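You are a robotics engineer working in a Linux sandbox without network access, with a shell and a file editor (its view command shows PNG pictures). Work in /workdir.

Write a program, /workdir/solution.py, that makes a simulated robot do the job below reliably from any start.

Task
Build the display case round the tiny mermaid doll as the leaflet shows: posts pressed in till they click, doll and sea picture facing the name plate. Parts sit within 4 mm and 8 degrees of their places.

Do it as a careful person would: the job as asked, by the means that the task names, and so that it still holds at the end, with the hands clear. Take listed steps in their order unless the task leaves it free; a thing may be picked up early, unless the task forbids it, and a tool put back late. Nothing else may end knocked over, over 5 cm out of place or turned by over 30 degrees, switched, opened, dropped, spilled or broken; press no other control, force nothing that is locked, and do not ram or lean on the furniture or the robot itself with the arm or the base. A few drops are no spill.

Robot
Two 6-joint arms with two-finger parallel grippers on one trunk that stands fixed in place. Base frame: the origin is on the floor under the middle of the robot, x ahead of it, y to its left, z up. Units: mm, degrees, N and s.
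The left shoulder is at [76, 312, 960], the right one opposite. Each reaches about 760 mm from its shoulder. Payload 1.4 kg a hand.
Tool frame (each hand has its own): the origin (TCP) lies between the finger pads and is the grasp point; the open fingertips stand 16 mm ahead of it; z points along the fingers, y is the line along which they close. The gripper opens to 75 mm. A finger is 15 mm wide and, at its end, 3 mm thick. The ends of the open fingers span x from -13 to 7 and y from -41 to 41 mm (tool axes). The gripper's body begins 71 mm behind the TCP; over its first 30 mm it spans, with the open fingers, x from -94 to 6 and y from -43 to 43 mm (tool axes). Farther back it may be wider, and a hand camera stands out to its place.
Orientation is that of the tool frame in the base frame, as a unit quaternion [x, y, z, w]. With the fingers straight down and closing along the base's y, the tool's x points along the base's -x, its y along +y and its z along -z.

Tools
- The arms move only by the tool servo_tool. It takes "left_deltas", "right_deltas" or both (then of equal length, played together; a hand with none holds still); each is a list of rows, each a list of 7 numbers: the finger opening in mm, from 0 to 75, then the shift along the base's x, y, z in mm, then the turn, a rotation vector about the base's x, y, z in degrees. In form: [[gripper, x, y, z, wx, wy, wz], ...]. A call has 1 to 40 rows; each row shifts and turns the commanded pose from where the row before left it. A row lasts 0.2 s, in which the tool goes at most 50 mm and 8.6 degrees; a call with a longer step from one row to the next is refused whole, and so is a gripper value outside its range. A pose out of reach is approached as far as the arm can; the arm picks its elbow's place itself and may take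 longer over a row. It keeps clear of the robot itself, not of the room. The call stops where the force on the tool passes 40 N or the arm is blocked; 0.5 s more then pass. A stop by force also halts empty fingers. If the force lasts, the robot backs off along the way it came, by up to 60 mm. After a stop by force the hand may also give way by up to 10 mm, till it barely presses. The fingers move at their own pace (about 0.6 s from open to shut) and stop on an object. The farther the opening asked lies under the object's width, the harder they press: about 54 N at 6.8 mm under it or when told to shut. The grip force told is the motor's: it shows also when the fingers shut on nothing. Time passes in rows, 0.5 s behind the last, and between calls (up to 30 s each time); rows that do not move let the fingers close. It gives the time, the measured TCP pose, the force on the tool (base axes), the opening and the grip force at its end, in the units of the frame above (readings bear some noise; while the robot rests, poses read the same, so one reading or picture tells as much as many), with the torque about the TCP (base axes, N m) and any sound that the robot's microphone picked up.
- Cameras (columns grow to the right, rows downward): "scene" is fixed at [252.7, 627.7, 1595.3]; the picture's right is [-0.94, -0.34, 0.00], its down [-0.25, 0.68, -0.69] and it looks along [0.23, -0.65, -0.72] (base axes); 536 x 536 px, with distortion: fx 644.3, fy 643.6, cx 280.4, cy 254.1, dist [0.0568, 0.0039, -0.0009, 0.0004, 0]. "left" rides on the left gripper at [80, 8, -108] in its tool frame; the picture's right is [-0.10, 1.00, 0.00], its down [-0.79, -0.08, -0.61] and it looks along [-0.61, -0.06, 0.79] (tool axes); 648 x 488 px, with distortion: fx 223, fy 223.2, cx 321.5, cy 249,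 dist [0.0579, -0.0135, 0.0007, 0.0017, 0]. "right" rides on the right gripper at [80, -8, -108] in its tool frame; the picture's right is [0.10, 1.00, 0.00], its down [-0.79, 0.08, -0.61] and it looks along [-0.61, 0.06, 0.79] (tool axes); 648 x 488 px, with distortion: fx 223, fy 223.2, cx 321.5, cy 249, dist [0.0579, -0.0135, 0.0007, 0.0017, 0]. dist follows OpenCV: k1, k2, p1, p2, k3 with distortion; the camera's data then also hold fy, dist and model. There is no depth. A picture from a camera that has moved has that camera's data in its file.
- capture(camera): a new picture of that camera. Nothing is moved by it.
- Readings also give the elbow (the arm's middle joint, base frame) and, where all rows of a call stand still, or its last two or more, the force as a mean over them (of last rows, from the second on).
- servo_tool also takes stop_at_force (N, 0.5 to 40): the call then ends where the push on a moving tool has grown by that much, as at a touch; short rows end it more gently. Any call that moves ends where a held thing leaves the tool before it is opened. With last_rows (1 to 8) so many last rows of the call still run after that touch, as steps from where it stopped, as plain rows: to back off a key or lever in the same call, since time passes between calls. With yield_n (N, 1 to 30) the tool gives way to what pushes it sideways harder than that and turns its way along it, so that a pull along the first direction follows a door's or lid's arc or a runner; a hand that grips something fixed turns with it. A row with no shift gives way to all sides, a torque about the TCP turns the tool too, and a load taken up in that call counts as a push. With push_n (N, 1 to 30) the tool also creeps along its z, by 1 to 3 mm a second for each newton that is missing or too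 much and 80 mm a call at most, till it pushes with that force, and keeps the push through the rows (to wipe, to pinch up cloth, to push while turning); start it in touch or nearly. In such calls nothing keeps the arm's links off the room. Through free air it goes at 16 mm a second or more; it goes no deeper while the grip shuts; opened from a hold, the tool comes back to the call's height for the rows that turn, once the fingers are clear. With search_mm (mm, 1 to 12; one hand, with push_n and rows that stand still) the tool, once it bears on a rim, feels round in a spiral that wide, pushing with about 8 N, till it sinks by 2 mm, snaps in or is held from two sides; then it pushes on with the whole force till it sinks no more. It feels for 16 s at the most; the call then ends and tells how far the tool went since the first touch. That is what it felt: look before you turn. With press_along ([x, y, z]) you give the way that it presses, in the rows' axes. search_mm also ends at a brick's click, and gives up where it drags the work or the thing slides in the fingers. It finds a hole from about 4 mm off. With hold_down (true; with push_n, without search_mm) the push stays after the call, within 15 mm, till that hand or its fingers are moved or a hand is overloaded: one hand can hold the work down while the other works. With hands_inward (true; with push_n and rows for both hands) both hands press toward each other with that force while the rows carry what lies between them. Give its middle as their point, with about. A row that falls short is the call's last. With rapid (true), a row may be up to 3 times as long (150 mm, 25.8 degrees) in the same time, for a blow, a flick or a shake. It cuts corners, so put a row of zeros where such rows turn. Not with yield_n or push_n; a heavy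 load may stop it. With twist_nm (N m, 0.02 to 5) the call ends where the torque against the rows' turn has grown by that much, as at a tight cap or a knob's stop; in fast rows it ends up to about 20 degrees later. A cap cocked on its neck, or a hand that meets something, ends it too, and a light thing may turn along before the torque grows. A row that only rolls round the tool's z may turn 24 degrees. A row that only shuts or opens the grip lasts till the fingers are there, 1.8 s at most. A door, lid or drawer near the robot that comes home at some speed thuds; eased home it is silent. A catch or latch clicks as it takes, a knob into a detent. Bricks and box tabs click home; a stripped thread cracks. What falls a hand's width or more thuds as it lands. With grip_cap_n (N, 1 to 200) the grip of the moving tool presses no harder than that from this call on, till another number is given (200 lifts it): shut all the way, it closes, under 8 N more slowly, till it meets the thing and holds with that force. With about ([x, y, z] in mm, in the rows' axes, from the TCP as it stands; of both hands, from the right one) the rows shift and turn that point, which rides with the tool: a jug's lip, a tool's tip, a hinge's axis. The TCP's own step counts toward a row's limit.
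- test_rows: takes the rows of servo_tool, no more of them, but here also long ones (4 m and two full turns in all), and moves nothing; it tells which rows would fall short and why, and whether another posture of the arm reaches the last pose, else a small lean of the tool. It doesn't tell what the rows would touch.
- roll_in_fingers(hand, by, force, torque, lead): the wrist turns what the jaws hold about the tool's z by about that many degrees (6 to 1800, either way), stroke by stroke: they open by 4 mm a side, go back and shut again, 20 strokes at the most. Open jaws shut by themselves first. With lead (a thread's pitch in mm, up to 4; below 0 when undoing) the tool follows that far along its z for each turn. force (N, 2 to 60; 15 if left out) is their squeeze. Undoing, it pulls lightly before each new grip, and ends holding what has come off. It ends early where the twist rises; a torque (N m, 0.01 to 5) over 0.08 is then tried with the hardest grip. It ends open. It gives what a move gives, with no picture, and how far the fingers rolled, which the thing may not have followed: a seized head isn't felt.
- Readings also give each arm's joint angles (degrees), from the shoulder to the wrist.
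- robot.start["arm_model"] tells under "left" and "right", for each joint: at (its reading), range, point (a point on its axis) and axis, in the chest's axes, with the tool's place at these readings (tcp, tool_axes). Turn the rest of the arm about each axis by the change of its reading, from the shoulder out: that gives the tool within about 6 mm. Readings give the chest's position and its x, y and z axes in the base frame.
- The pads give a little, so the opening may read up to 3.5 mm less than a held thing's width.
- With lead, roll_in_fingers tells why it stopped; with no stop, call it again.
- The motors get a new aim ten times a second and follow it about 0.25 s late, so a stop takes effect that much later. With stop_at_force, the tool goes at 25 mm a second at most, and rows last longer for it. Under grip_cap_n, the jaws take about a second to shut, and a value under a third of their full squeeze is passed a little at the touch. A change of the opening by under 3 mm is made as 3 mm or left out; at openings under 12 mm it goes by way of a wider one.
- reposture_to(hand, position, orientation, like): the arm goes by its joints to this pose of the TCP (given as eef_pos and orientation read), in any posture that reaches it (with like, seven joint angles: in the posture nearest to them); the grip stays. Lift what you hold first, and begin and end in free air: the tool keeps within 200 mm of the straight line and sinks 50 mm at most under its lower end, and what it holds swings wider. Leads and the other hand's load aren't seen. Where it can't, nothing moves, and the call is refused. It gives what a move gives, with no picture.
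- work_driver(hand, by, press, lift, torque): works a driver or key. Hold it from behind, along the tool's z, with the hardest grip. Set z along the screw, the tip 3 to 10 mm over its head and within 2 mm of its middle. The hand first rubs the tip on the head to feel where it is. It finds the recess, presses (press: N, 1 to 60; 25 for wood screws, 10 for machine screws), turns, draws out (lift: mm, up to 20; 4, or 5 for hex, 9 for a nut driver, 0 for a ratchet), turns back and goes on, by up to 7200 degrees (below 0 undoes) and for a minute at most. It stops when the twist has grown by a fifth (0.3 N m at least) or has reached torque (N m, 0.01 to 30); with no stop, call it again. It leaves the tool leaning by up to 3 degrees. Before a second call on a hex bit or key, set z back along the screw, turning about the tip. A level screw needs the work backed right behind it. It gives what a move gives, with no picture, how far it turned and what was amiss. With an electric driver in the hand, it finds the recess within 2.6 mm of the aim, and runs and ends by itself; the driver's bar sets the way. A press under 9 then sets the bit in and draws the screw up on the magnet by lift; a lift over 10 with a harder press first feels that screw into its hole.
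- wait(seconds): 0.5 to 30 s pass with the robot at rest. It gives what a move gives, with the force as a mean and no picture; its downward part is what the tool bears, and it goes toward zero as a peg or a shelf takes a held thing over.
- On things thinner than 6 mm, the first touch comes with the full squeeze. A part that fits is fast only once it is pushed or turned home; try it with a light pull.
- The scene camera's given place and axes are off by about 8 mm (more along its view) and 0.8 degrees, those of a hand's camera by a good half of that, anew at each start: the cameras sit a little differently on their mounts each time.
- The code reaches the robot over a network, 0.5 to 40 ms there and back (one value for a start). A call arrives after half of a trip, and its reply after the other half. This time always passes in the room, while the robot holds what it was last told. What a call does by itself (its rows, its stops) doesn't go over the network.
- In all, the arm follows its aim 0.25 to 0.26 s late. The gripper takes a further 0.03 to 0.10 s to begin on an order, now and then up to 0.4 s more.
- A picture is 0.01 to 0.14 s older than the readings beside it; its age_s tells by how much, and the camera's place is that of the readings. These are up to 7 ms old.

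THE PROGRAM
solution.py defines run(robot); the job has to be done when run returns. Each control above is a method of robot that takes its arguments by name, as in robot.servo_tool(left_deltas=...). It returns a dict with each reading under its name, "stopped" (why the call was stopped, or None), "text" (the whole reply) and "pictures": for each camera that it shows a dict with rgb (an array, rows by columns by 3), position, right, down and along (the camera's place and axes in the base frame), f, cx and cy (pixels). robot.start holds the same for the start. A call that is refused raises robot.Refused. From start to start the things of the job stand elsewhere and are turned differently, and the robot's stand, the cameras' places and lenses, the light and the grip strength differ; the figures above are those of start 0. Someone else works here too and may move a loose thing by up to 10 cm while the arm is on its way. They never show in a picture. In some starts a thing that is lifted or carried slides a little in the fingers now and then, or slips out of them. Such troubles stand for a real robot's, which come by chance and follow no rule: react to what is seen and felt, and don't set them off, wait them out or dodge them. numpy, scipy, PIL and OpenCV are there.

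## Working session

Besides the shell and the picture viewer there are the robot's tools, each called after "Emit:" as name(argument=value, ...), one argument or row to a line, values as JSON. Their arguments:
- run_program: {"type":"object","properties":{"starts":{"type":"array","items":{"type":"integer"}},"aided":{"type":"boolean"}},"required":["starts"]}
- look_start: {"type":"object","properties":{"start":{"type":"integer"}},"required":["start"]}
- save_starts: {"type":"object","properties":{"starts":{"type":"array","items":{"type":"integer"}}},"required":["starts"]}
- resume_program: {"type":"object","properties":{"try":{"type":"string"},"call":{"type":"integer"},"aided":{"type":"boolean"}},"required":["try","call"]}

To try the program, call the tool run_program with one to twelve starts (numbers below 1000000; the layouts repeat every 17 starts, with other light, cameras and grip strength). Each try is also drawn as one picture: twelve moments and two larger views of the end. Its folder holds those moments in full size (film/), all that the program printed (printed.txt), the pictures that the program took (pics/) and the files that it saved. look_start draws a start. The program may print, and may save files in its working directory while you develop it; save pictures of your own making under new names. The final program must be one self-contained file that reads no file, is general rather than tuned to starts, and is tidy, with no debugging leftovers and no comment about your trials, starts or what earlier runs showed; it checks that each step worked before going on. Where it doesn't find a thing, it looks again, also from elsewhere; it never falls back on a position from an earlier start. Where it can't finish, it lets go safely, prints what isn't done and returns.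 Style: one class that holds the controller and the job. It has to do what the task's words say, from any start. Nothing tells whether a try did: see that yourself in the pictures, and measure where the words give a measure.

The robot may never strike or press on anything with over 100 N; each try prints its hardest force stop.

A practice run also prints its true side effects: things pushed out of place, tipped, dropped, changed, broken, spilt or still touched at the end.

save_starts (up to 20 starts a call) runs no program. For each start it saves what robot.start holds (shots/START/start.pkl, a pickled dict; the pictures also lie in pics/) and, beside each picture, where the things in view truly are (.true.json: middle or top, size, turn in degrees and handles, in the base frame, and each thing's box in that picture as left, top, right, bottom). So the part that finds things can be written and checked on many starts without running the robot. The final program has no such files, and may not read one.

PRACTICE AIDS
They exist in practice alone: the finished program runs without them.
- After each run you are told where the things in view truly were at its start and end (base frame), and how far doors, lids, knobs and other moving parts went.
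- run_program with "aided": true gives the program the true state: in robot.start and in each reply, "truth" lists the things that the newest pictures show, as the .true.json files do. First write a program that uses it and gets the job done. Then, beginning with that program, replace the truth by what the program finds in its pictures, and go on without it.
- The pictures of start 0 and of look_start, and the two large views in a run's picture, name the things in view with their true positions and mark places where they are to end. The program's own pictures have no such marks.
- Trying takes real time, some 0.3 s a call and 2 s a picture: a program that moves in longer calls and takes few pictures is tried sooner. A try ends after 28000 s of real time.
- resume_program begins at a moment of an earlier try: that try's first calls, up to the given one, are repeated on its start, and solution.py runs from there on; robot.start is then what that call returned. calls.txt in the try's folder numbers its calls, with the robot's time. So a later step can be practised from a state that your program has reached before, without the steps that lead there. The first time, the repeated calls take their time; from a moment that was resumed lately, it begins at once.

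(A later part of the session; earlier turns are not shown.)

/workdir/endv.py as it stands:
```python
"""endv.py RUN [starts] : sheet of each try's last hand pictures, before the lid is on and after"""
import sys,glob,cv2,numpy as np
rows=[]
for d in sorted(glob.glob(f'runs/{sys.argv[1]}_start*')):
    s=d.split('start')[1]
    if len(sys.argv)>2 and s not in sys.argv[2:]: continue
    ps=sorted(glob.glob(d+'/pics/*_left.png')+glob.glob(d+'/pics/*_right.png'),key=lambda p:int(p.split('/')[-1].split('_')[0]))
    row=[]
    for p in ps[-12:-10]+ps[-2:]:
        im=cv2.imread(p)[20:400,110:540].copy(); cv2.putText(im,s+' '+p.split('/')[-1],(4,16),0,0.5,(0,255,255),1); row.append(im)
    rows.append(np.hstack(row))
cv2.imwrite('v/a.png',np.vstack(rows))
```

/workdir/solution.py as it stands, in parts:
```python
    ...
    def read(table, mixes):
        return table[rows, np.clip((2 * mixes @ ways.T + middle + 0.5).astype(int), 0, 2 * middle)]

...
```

Emit:
run_program(
  starts=[17002,132212,340021,698892,944441,555555],
)

```text
start 17002: the program ran to its end; ended at 606 s after 549 calls; force stops 0; side effects: none; picture: runs/038_start17002/film.png
truly, at the start (base frame, mm): case plinth middle [399.0, 264.0, 741.0], turned -54.0 degrees; sea backdrop middle [417.0, 474.0, 791.0], turned -58.0 degrees; clear pane middle [379.0, 450.0, 791.0], turned -58.0 degrees; clear pane middle [341.0, 426.0, 791.0], turned -58.0 degrees; clear pane middle [303.0, 402.0, 791.0], turned -58.0 degrees; tiny mermaid doll middle [418.0, 121.0, 778.0], turned -97.0 degrees; case lid middle [612.0, 303.0, 749.0], turned -54.0 degrees; grooved post middle [495.0, 209.0, 800.0], turned -79.0 degrees; grooved post middle [550.0, 219.0, 800.0], turned -79.0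 degrees; grooved post middle [503.0, 166.0, 800.0], turned -79.0 degrees; grooved post middle [558.0, 176.0, 800.0], turned -79.0 degrees; slotted block middle [360.0, 438.0, 740.0], turned -58.0 degrees; closed laptop middle [211.0, 616.0, 738.0], turned 36.0 degrees; post block middle [526.0, 193.0, 739.0], turned -79.0 degrees; photo printer middle [165.0, 704.0, 783.0], turned 36.0 degrees
truly, at the end (base frame, mm): case plinth middle [399.0, 264.0, 741.0], turned -54.0 degrees; sea backdrop middle [440.0, 294.0, 808.0], turned -54.0 degrees; clear pane middle [369.0, 304.0, 808.0], turned 36.0 degrees; clear pane middle [428.0, 224.0, 808.0], turned 36.0 degrees; clear pane middle [359.0, 235.0, 808.0], turned -54.0 degrees; tiny mermaid doll middle [399.0, 265.0, 794.0], turned -55.0 degrees; case lid middle [400.0, 264.0, 880.0], turned -54.0 degrees; grooved post middle [469.0, 253.0, 804.0], turned -53.0 degrees; grooved post middle [329.0, 275.0, 804.0], turned -53.0 degrees; grooved post middle [410.0, 334.0, 804.0], turned 36.0 degrees; grooved post middle [388.0, 194.0, 804.0], turned -144.0 degrees; closed laptop middle [211.0, 616.0, 738.0], turned 36.0 degrees; slotted block middle [360.0, 438.0, 740.0], turned -58.0 degrees; photo printer middle [165.0, 704.0, 783.0], turned 36.0 degrees
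The display case is built.

start 132212: the program ran to its end; ended at 716 s after 677 calls; force stops 0; side effects: none; picture: runs/038_start132212/film.png
truly, at the start (base frame, mm): case plinth middle [434.0, -60.0, 741.0], turned -99.0 degrees; sea backdrop middle [598.0, 68.0, 791.0], turned -103.0 degrees; clear pane middle [554.0, 78.0, 791.0], turned -103.0 degrees; clear pane middle [511.0, 88.0, 791.0], turned -103.0 degrees; clear pane middle [467.0, 98.0, 791.0], turned -103.0 degrees; tiny mermaid doll middle [354.0, -174.0, 778.0], turned 112.0 degrees; case lid middle [612.0, -183.0, 749.0], turned -99.0 degrees; grooved post middle [438.0, -174.0, 800.0], turned -99.0 degrees; grooved post middle [493.0, -183.0, 800.0], turned -99.0 degrees; grooved post middle [431.0, -217.0, 800.0], turned -99.0 degrees; grooved post middle [486.0, -226.0, 800.0], turned -99.0 degrees; slotted block middle [533.0, 83.0, 740.0], turned -103.0 degrees; closed laptop middle [550.0, 322.0, 738.0], turned -9.0 degrees; post block middle [462.0, -200.0, 739.0], turned -99.0 degrees; photo printer middle [579.0, 416.0, 783.0], turned -9.0 degrees
truly, at the end (base frame, mm): case plinth middle [434.0, -60.0, 741.0], turned -99.0 degrees; sea backdrop middle [483.0, -67.0, 808.0], turned -99.0 degrees; clear pane middle [441.0, -11.0, 808.0], turned -9.0 degrees; clear pane middle [426.0, -109.0, 808.0], turned 171.0 degrees; clear pane middle [385.0, -52.0, 808.0], turned -99.0 degrees; tiny mermaid doll middle [435.0, -59.0, 794.0], turned -98.0 degrees; case lid middle [435.0, -59.0, 880.0], turned -99.0 degrees; grooved post middle [475.0, -117.0, 804.0], turned -99.0 degrees; grooved post middle [392.0, -3.0, 804.0], turned -99.0 degrees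; grooved post middle [491.0, -18.0, 804.0], turned 171.0 degrees; grooved post middle [377.0, -101.0, 804.0], turned -99.0 degrees; photo printer middle [579.0, 416.0, 783.0], turned -9.0 degrees
The display case is built.

start 340021: the program ran to its end; ended at 692 s after 654 calls; force stops 0; side effects: none; picture: runs/038_start340021/film.png
truly, at the start (base frame, mm): case plinth middle [434.0, 81.0, 741.0], turned -99.0 degrees; sea backdrop middle [624.0, 210.0, 791.0], turned -103.0 degrees; clear pane middle [580.0, 221.0, 791.0], turned -103.0 degrees; clear pane middle [537.0, 231.0, 791.0], turned -103.0 degrees; clear pane middle [493.0, 241.0, 791.0], turned -103.0 degrees; tiny mermaid doll middle [363.0, -43.0, 778.0], turned -69.0 degrees; case lid middle [608.0, -35.0, 749.0], turned -104.0 degrees; grooved post middle [445.0, -21.0, 800.0], turned -131.0 degrees; grooved post middle [487.0, -58.0, 800.0], turned -131.0 degrees; grooved post middle [416.0, -54.0, 800.0], turned -131.0 degrees; grooved post middle [459.0, -91.0, 800.0], turned -131.0 degrees; post block middle [452.0, -56.0, 739.0], turned -131.0 degrees; slotted block middle [558.0, 226.0, 740.0], turned -103.0 degrees; closed laptop middle [550.0, 464.0, 738.0], turned -9.0 degrees
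truly, at the end (base frame, mm): case plinth middle [434.0, 82.0, 741.0], turned -99.0 degrees; sea backdrop middle [484.0, 74.0, 808.0], turned -99.0 degrees; clear pane middle [441.0, 131.0, 808.0], turned -9.0 degrees; clear pane middle [426.0, 32.0, 808.0], turned -9.0 degrees; clear pane middle [385.0, 90.0, 808.0], turned 81.0 degrees; tiny mermaid doll middle [433.0, 82.0, 794.0], turned -99.0 degrees; case lid middle [434.0, 82.0, 880.0], turned -99.0 degrees; grooved post middle [491.0, 123.0, 804.0], turned -99.0 degrees; grooved post middle [377.0, 40.0, 804.0], turned -100.0 degrees; grooved post middle [392.0, 139.0, 804.0], turned -99.0 degrees; photo printer middle [579.0, 557.0, 783.0], turned -9.0 degrees; closed laptop middle [550.0, 464.0, 738.0], turned -9.0 degrees
The display case is built.

start 698892: the program ran to its end; ended at 687 s after 621 calls; force stops 0; side effects: none; picture: runs/038_start698892/film.png
truly, at the start (base frame, mm): case plinth middle [434.0, 11.0, 741.0], turned -99.0 degrees; sea backdrop middle [539.0, 147.0, 791.0], turned -99.0 degrees; clear pane middle [494.0, 154.0, 791.0], turned -99.0 degrees; clear pane middle [450.0, 161.0, 791.0], turned -99.0 degrees; clear pane middle [406.0, 168.0, 791.0], turned -99.0 degrees; tiny mermaid doll middle [609.0, 84.0, 778.0], turned -170.0 degrees; case lid middle [612.0, -113.0, 749.0], turned -99.0 degrees; grooved post middle [440.0, -90.0, 800.0], turned -94.0 degrees; grooved post middle [496.0, -94.0, 800.0], turned -94.0 degrees; grooved post middle [437.0, -134.0, 800.0], turned -94.0 degrees; grooved post middle [493.0, -138.0, 800.0], turned -94.0 degrees; post block middle [466.0, -114.0, 739.0], turned -94.0 degrees; photo printer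 middle [579.0, 487.0, 783.0], turned -9.0 degrees; closed laptop middle [550.0, 393.0, 738.0], turned -9.0 degrees; slotted block middle [472.0, 158.0, 740.0], turned -99.0 degrees
truly, at the end (base frame, mm): case plinth middle [434.0, 11.0, 741.0], turned -99.0 degrees; sea backdrop middle [483.0, 2.0, 808.0], turned -99.0 degrees; clear pane middle [426.0, -39.0, 808.0], turned -9.0 degrees; clear pane middle [441.0, 60.0, 808.0], turned -9.0 degrees; clear pane middle [385.0, 19.0, 808.0], turned -99.0 degrees; tiny mermaid doll middle [433.0, 11.0, 794.0], turned -100.0 degrees; case lid middle [435.0, 12.0, 880.0], turned -99.0 degrees; grooved post middle [475.0, -46.0, 804.0], turned -9.0 degrees; grooved post middle [377.0, -31.0, 804.0], turned -99.0 degrees; grooved post middle [491.0, 52.0, 804.0], turned -98.0 degrees; grooved post middle [392.0, 68.0, 804.0], turned -99.0 degrees; photo printer middle [579.0, 487.0, 783.0], turned -9.0 degrees; closed laptop middle [550.0, 393.0, 738.0], turned -9.0 degrees
The display case is built.

start 944441: the program ran to its end; ended at 677 s after 610 calls; force stops 0; side effects: none; picture: runs/038_start944441/film.png
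truly, at the start (base frame, mm): case plinth middle [434.0, 152.0, 741.0], turned -99.0 degrees; sea backdrop middle [559.0, 307.0, 791.0], turned -86.0 degrees; clear pane middle [514.0, 303.0, 791.0], turned -86.0 degrees; clear pane middle [469.0, 300.0, 791.0], turned -86.0 degrees; clear pane middle [424.0, 297.0, 791.0], turned -86.0 degrees; tiny mermaid doll middle [363.0, 37.0, 778.0], turned -63.0 degrees; case lid middle [612.0, 29.0, 749.0], turned -99.0 degrees; grooved post middle [438.0, 38.0, 800.0], turned -99.0 degrees; grooved post middle [493.0, 29.0, 800.0], turned -99.0 degrees; grooved post middle [431.0, -5.0, 800.0], turned -99.0 degrees; grooved post middle [486.0, -14.0, 800.0], turned -99.0 degrees; closed laptop middle [550.0, 534.0, 738.0], turned -9.0 degrees
truly, at the end (base frame, mm): case plinth middle [434.0, 152.0, 741.0], turned -99.0 degrees; sea backdrop middle [483.0, 144.0, 808.0], turned -99.0 degrees; clear pane middle [442.0, 201.0, 808.0], turned -9.0 degrees; clear pane middle [384.0, 160.0, 808.0], turned -99.0 degrees; tiny mermaid doll middle [434.0, 153.0, 794.0], turned -100.0 degrees; case lid middle [435.0, 151.0, 880.0], turned -99.0 degrees; grooved post middle [392.0, 209.0, 804.0], turned -9.0 degrees; grooved post middle [491.0, 194.0, 804.0], turned -9.0 degrees; grooved post middle [377.0, 111.0, 804.0], turned -99.0 degrees; closed laptop middle [550.0, 534.0, 738.0], turned -9.0 degrees; photo printer middle [579.0, 628.0, 783.0], turned -9.0 degrees; slotted block middle [489.0, 308.0, 740.0], turned -85.0 degrees
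The display case is built.

start 555555: the program ran to its end; ended at 816 s after 777 calls; force stops 0; side effects: none; picture: runs/038_start555555/film.png
truly, at the start (base frame, mm): case plinth middle [434.0, 11.0, 741.0], turned -99.0 degrees; sea backdrop middle [590.0, 153.0, 791.0], turned -106.0 degrees; clear pane middle [547.0, 165.0, 791.0], turned -106.0 degrees; clear pane middle [504.0, 178.0, 791.0], turned -106.0 degrees; clear pane middle [460.0, 190.0, 791.0], turned -106.0 degrees; tiny mermaid doll middle [363.0, -114.0, 778.0], turned -69.0 degrees; case lid middle [608.0, -107.0, 749.0], turned -101.0 degrees; grooved post middle [438.0, -103.0, 800.0], turned -99.0 degrees; grooved post middle [493.0, -112.0, 800.0], turned -99.0 degrees; grooved post middle [431.0, -147.0, 800.0], turned -99.0 degrees; grooved post middle [486.0, -156.0, 800.0], turned -99.0 degrees; post block middle [462.0, -129.0, 739.0], turned -99.0 degrees; slotted block middle [525.0, 171.0, 740.0], turned -106.0 degrees; closed laptop middle [550.0, 393.0, 738.0], turned -9.0 degrees
truly, at the end (base frame, mm): case plinth middle [434.0, 11.0, 741.0], turned -99.0 degrees; sea backdrop middle [484.0, 2.0, 808.0], turned -99.0 degrees; clear pane middle [442.0, 60.0, 808.0], turned -9.0 degrees; clear pane middle [426.0, -39.0, 808.0], turned -9.0 degrees; clear pane middle [384.0, 19.0, 808.0], turned -99.0 degrees; tiny mermaid doll middle [434.0, 10.0, 794.0], turned -101.0 degrees; case lid middle [434.0, 12.0, 880.0], turned -99.0 degrees; grooved post middle [491.0, 52.0, 804.0], turned -9.0 degrees; grooved post middle [377.0, -31.0, 804.0], turned -9.0 degrees; grooved post middle [475.0, -46.0, 804.0], turned -98.0 degrees; grooved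 post middle [392.0, 68.0, 804.0], turned -100.0 degrees; photo printer middle [579.0, 487.0, 783.0], turned -9.0 degrees; closed laptop middle [550.0, 393.0, 738.0], turned -9.0 degrees
The display case is built.
```

```bash
cd /workdir && python3 - <<'EOF'
s=open('meas.py').read()
new='''END = {
17002:"P 399 264 741 -54|B 440 294 808 -54|C 369 304 808 36|C 428 224 808 36|C 359 235 808 -54|D 399 265 794 -55|L 400 264 880 -54|G 469 253 804 -53|G 329 275 804 -53|G 410 334 804 36|G 388 194 804 -144",
132212:"P 434 -60 741 -99|B 483 -67 808 -99|C 441 -11 808 -9|C 426 -109 808 171|C 385 -52 808 -99|D 435 -59 794 -98|L 435 -59 880 -99|G 475 -117 804 -99|G 392 -3 804 -99|G 491 -18 804 171|G 377 -101 804 -99",
340021:"P 434 82 741 -99|B 484 74 808 -99|C 441 131 808 -9|C 426 32 808 -9|C 385 90 808 81|D 433 82 794 -99|L 434 82 880 -99|G 491 123 804 -99|G 377 40 804 -100|G 392 139 804 -99",
698892:"P 434 11 741 -99|B 483 2 808 -99|C 426 -39 808 -9|C 441 60 808 -9|C 385 19 808 -99|D 433 11 794 -100|L 435 12 880 -99|G 475 -46 804 -9|G 377 -31 804 -99|G 491 52 804 -98|G 392 68 804 -99",
944441:"P 434 152 741 -99|B 483 144 808 -99|C 442 201 808 -9|C 384 160 808 -99|D 434 153 794 -100|L 435 151 880 -99|G 392 209 804 -9|G 491 194 804 -9|G 377 111 804 -99",
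555555:"P 434 11 741 -99|B 484 2 808 -99|C 442 60 808 -9|C 426 -39 808 -9|C 384 19 808 -99|D 434 10 794 -101|L 434 12 880 -99|G 491 52 804 -9|G 377 -31 804 -9|G 475 -46 804 -98|G 392 68 804 -100",
'''
open('meas.py','w').write(s.replace('END = {\n',new))
EOF
python3 meas.py | head -6; python3 endv.py 038 340021 944441; grep -h "TRUE MOVE" runs/03[2-5]*/log.txt | cut -c1-160 | awk '{$1="";print}' | grep -v "slotted\|pane\|backdrop" | head; md5sum solution.py runs/038_start555555/solution.py
```

```text
17002 10 parts listed; worst [1. 1.]
132212 10 parts listed; worst [1.4 1. ]
340021 9 parts listed; worst [1. 1.]
698892 10 parts listed; worst [1.4 1. ]
944441 8 parts listed; worst [1.4 1. ]
555555 10 parts listed; worst [1.3 2. ]
 MOVE case plinth [398.0, 117.0, 741.0] -99.0 -> [395.0, 112.0, 743.0] -99.0 1
 MOVE case plinth [395.0, 112.0, 743.0] -99.0 -> [385.0, 99.0, 748.0] -99.0 4
 MOVE tiny mermaid doll [395.0, 113.0, 797.0] -99.0 -> [387.0, 102.0, 801.0] -99.0 4
 MOVE case plinth [385.0, 99.0, 748.0] -99.0 -> [392.0, 107.0, 746.0] -100.0 4
 MOVE tiny mermaid doll [387.0, 102.0, 801.0] -99.0 -> [392.0, 111.0, 799.0] -100.0 4
 MOVE case plinth [392.0, 107.0, 746.0] -100.0 -> [387.0, 99.0, 747.0] -98.0 5
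 MOVE tiny mermaid doll [392.0, 111.0, 799.0] -100.0 -> [388.0, 103.0, 801.0] -98.0 5
 MOVE case plinth [387.0, 99.0, 747.0] -98.0 -> [387.0, 90.0, 747.0] -96.0 5
 MOVE tiny mermaid doll [388.0, 103.0, 801.0] -98.0 -> [387.0, 95.0, 800.0] -96.0 5
 MOVE case plinth [387.0, 90.0, 747.0] -96.0 -> [374.0, 74.0, 747.0] -95.0 4
e84d53b083f0061cde312359e23c4789  solution.py
e84d53b083f0061cde312359e23c4789  runs/038_start555555/solution.py
```

View /workdir/v/a.png

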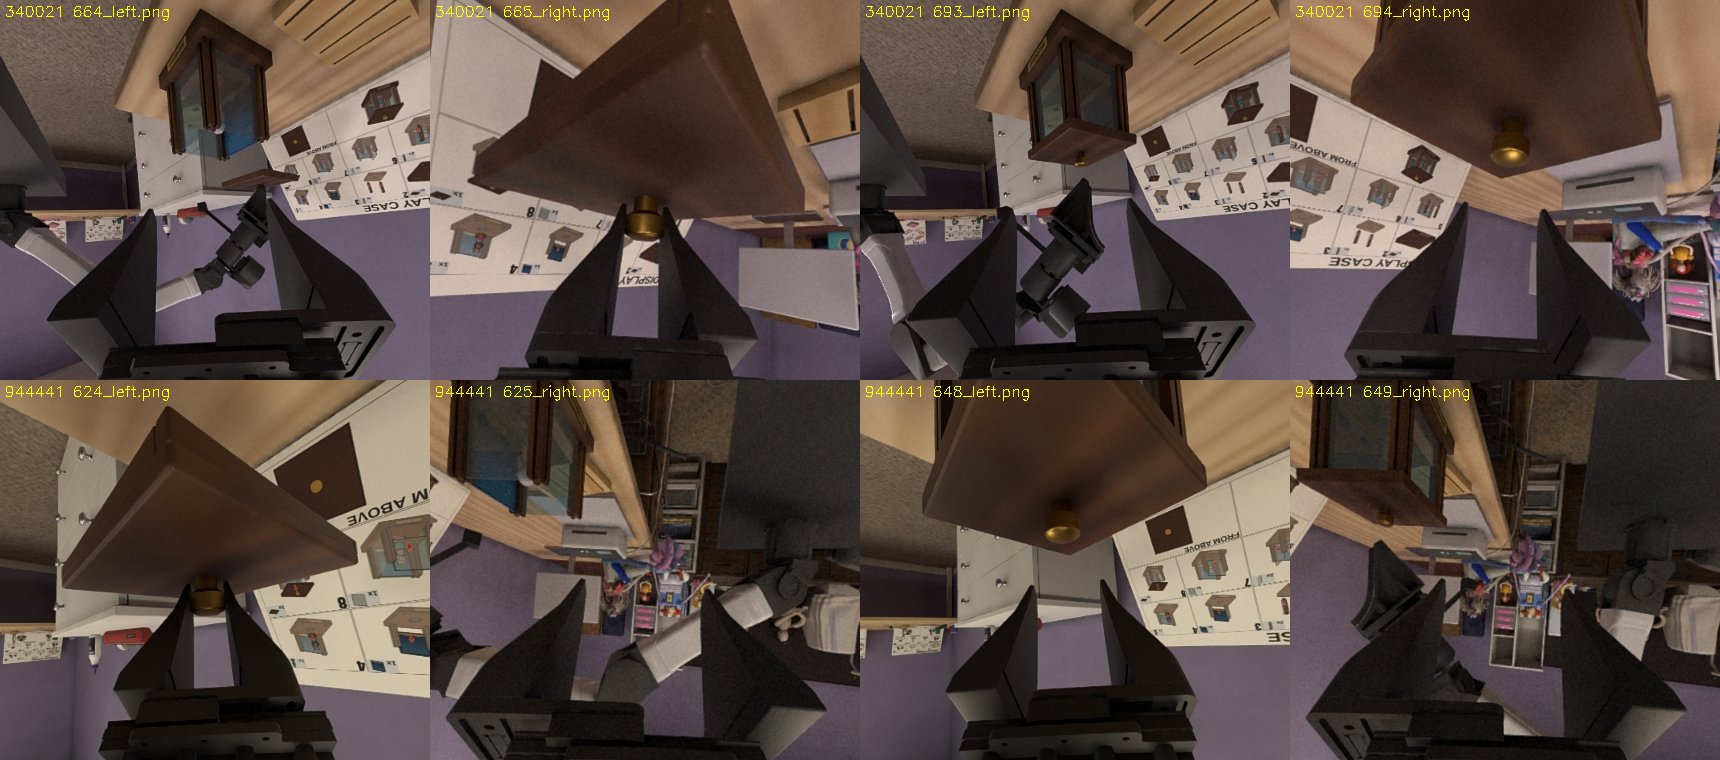

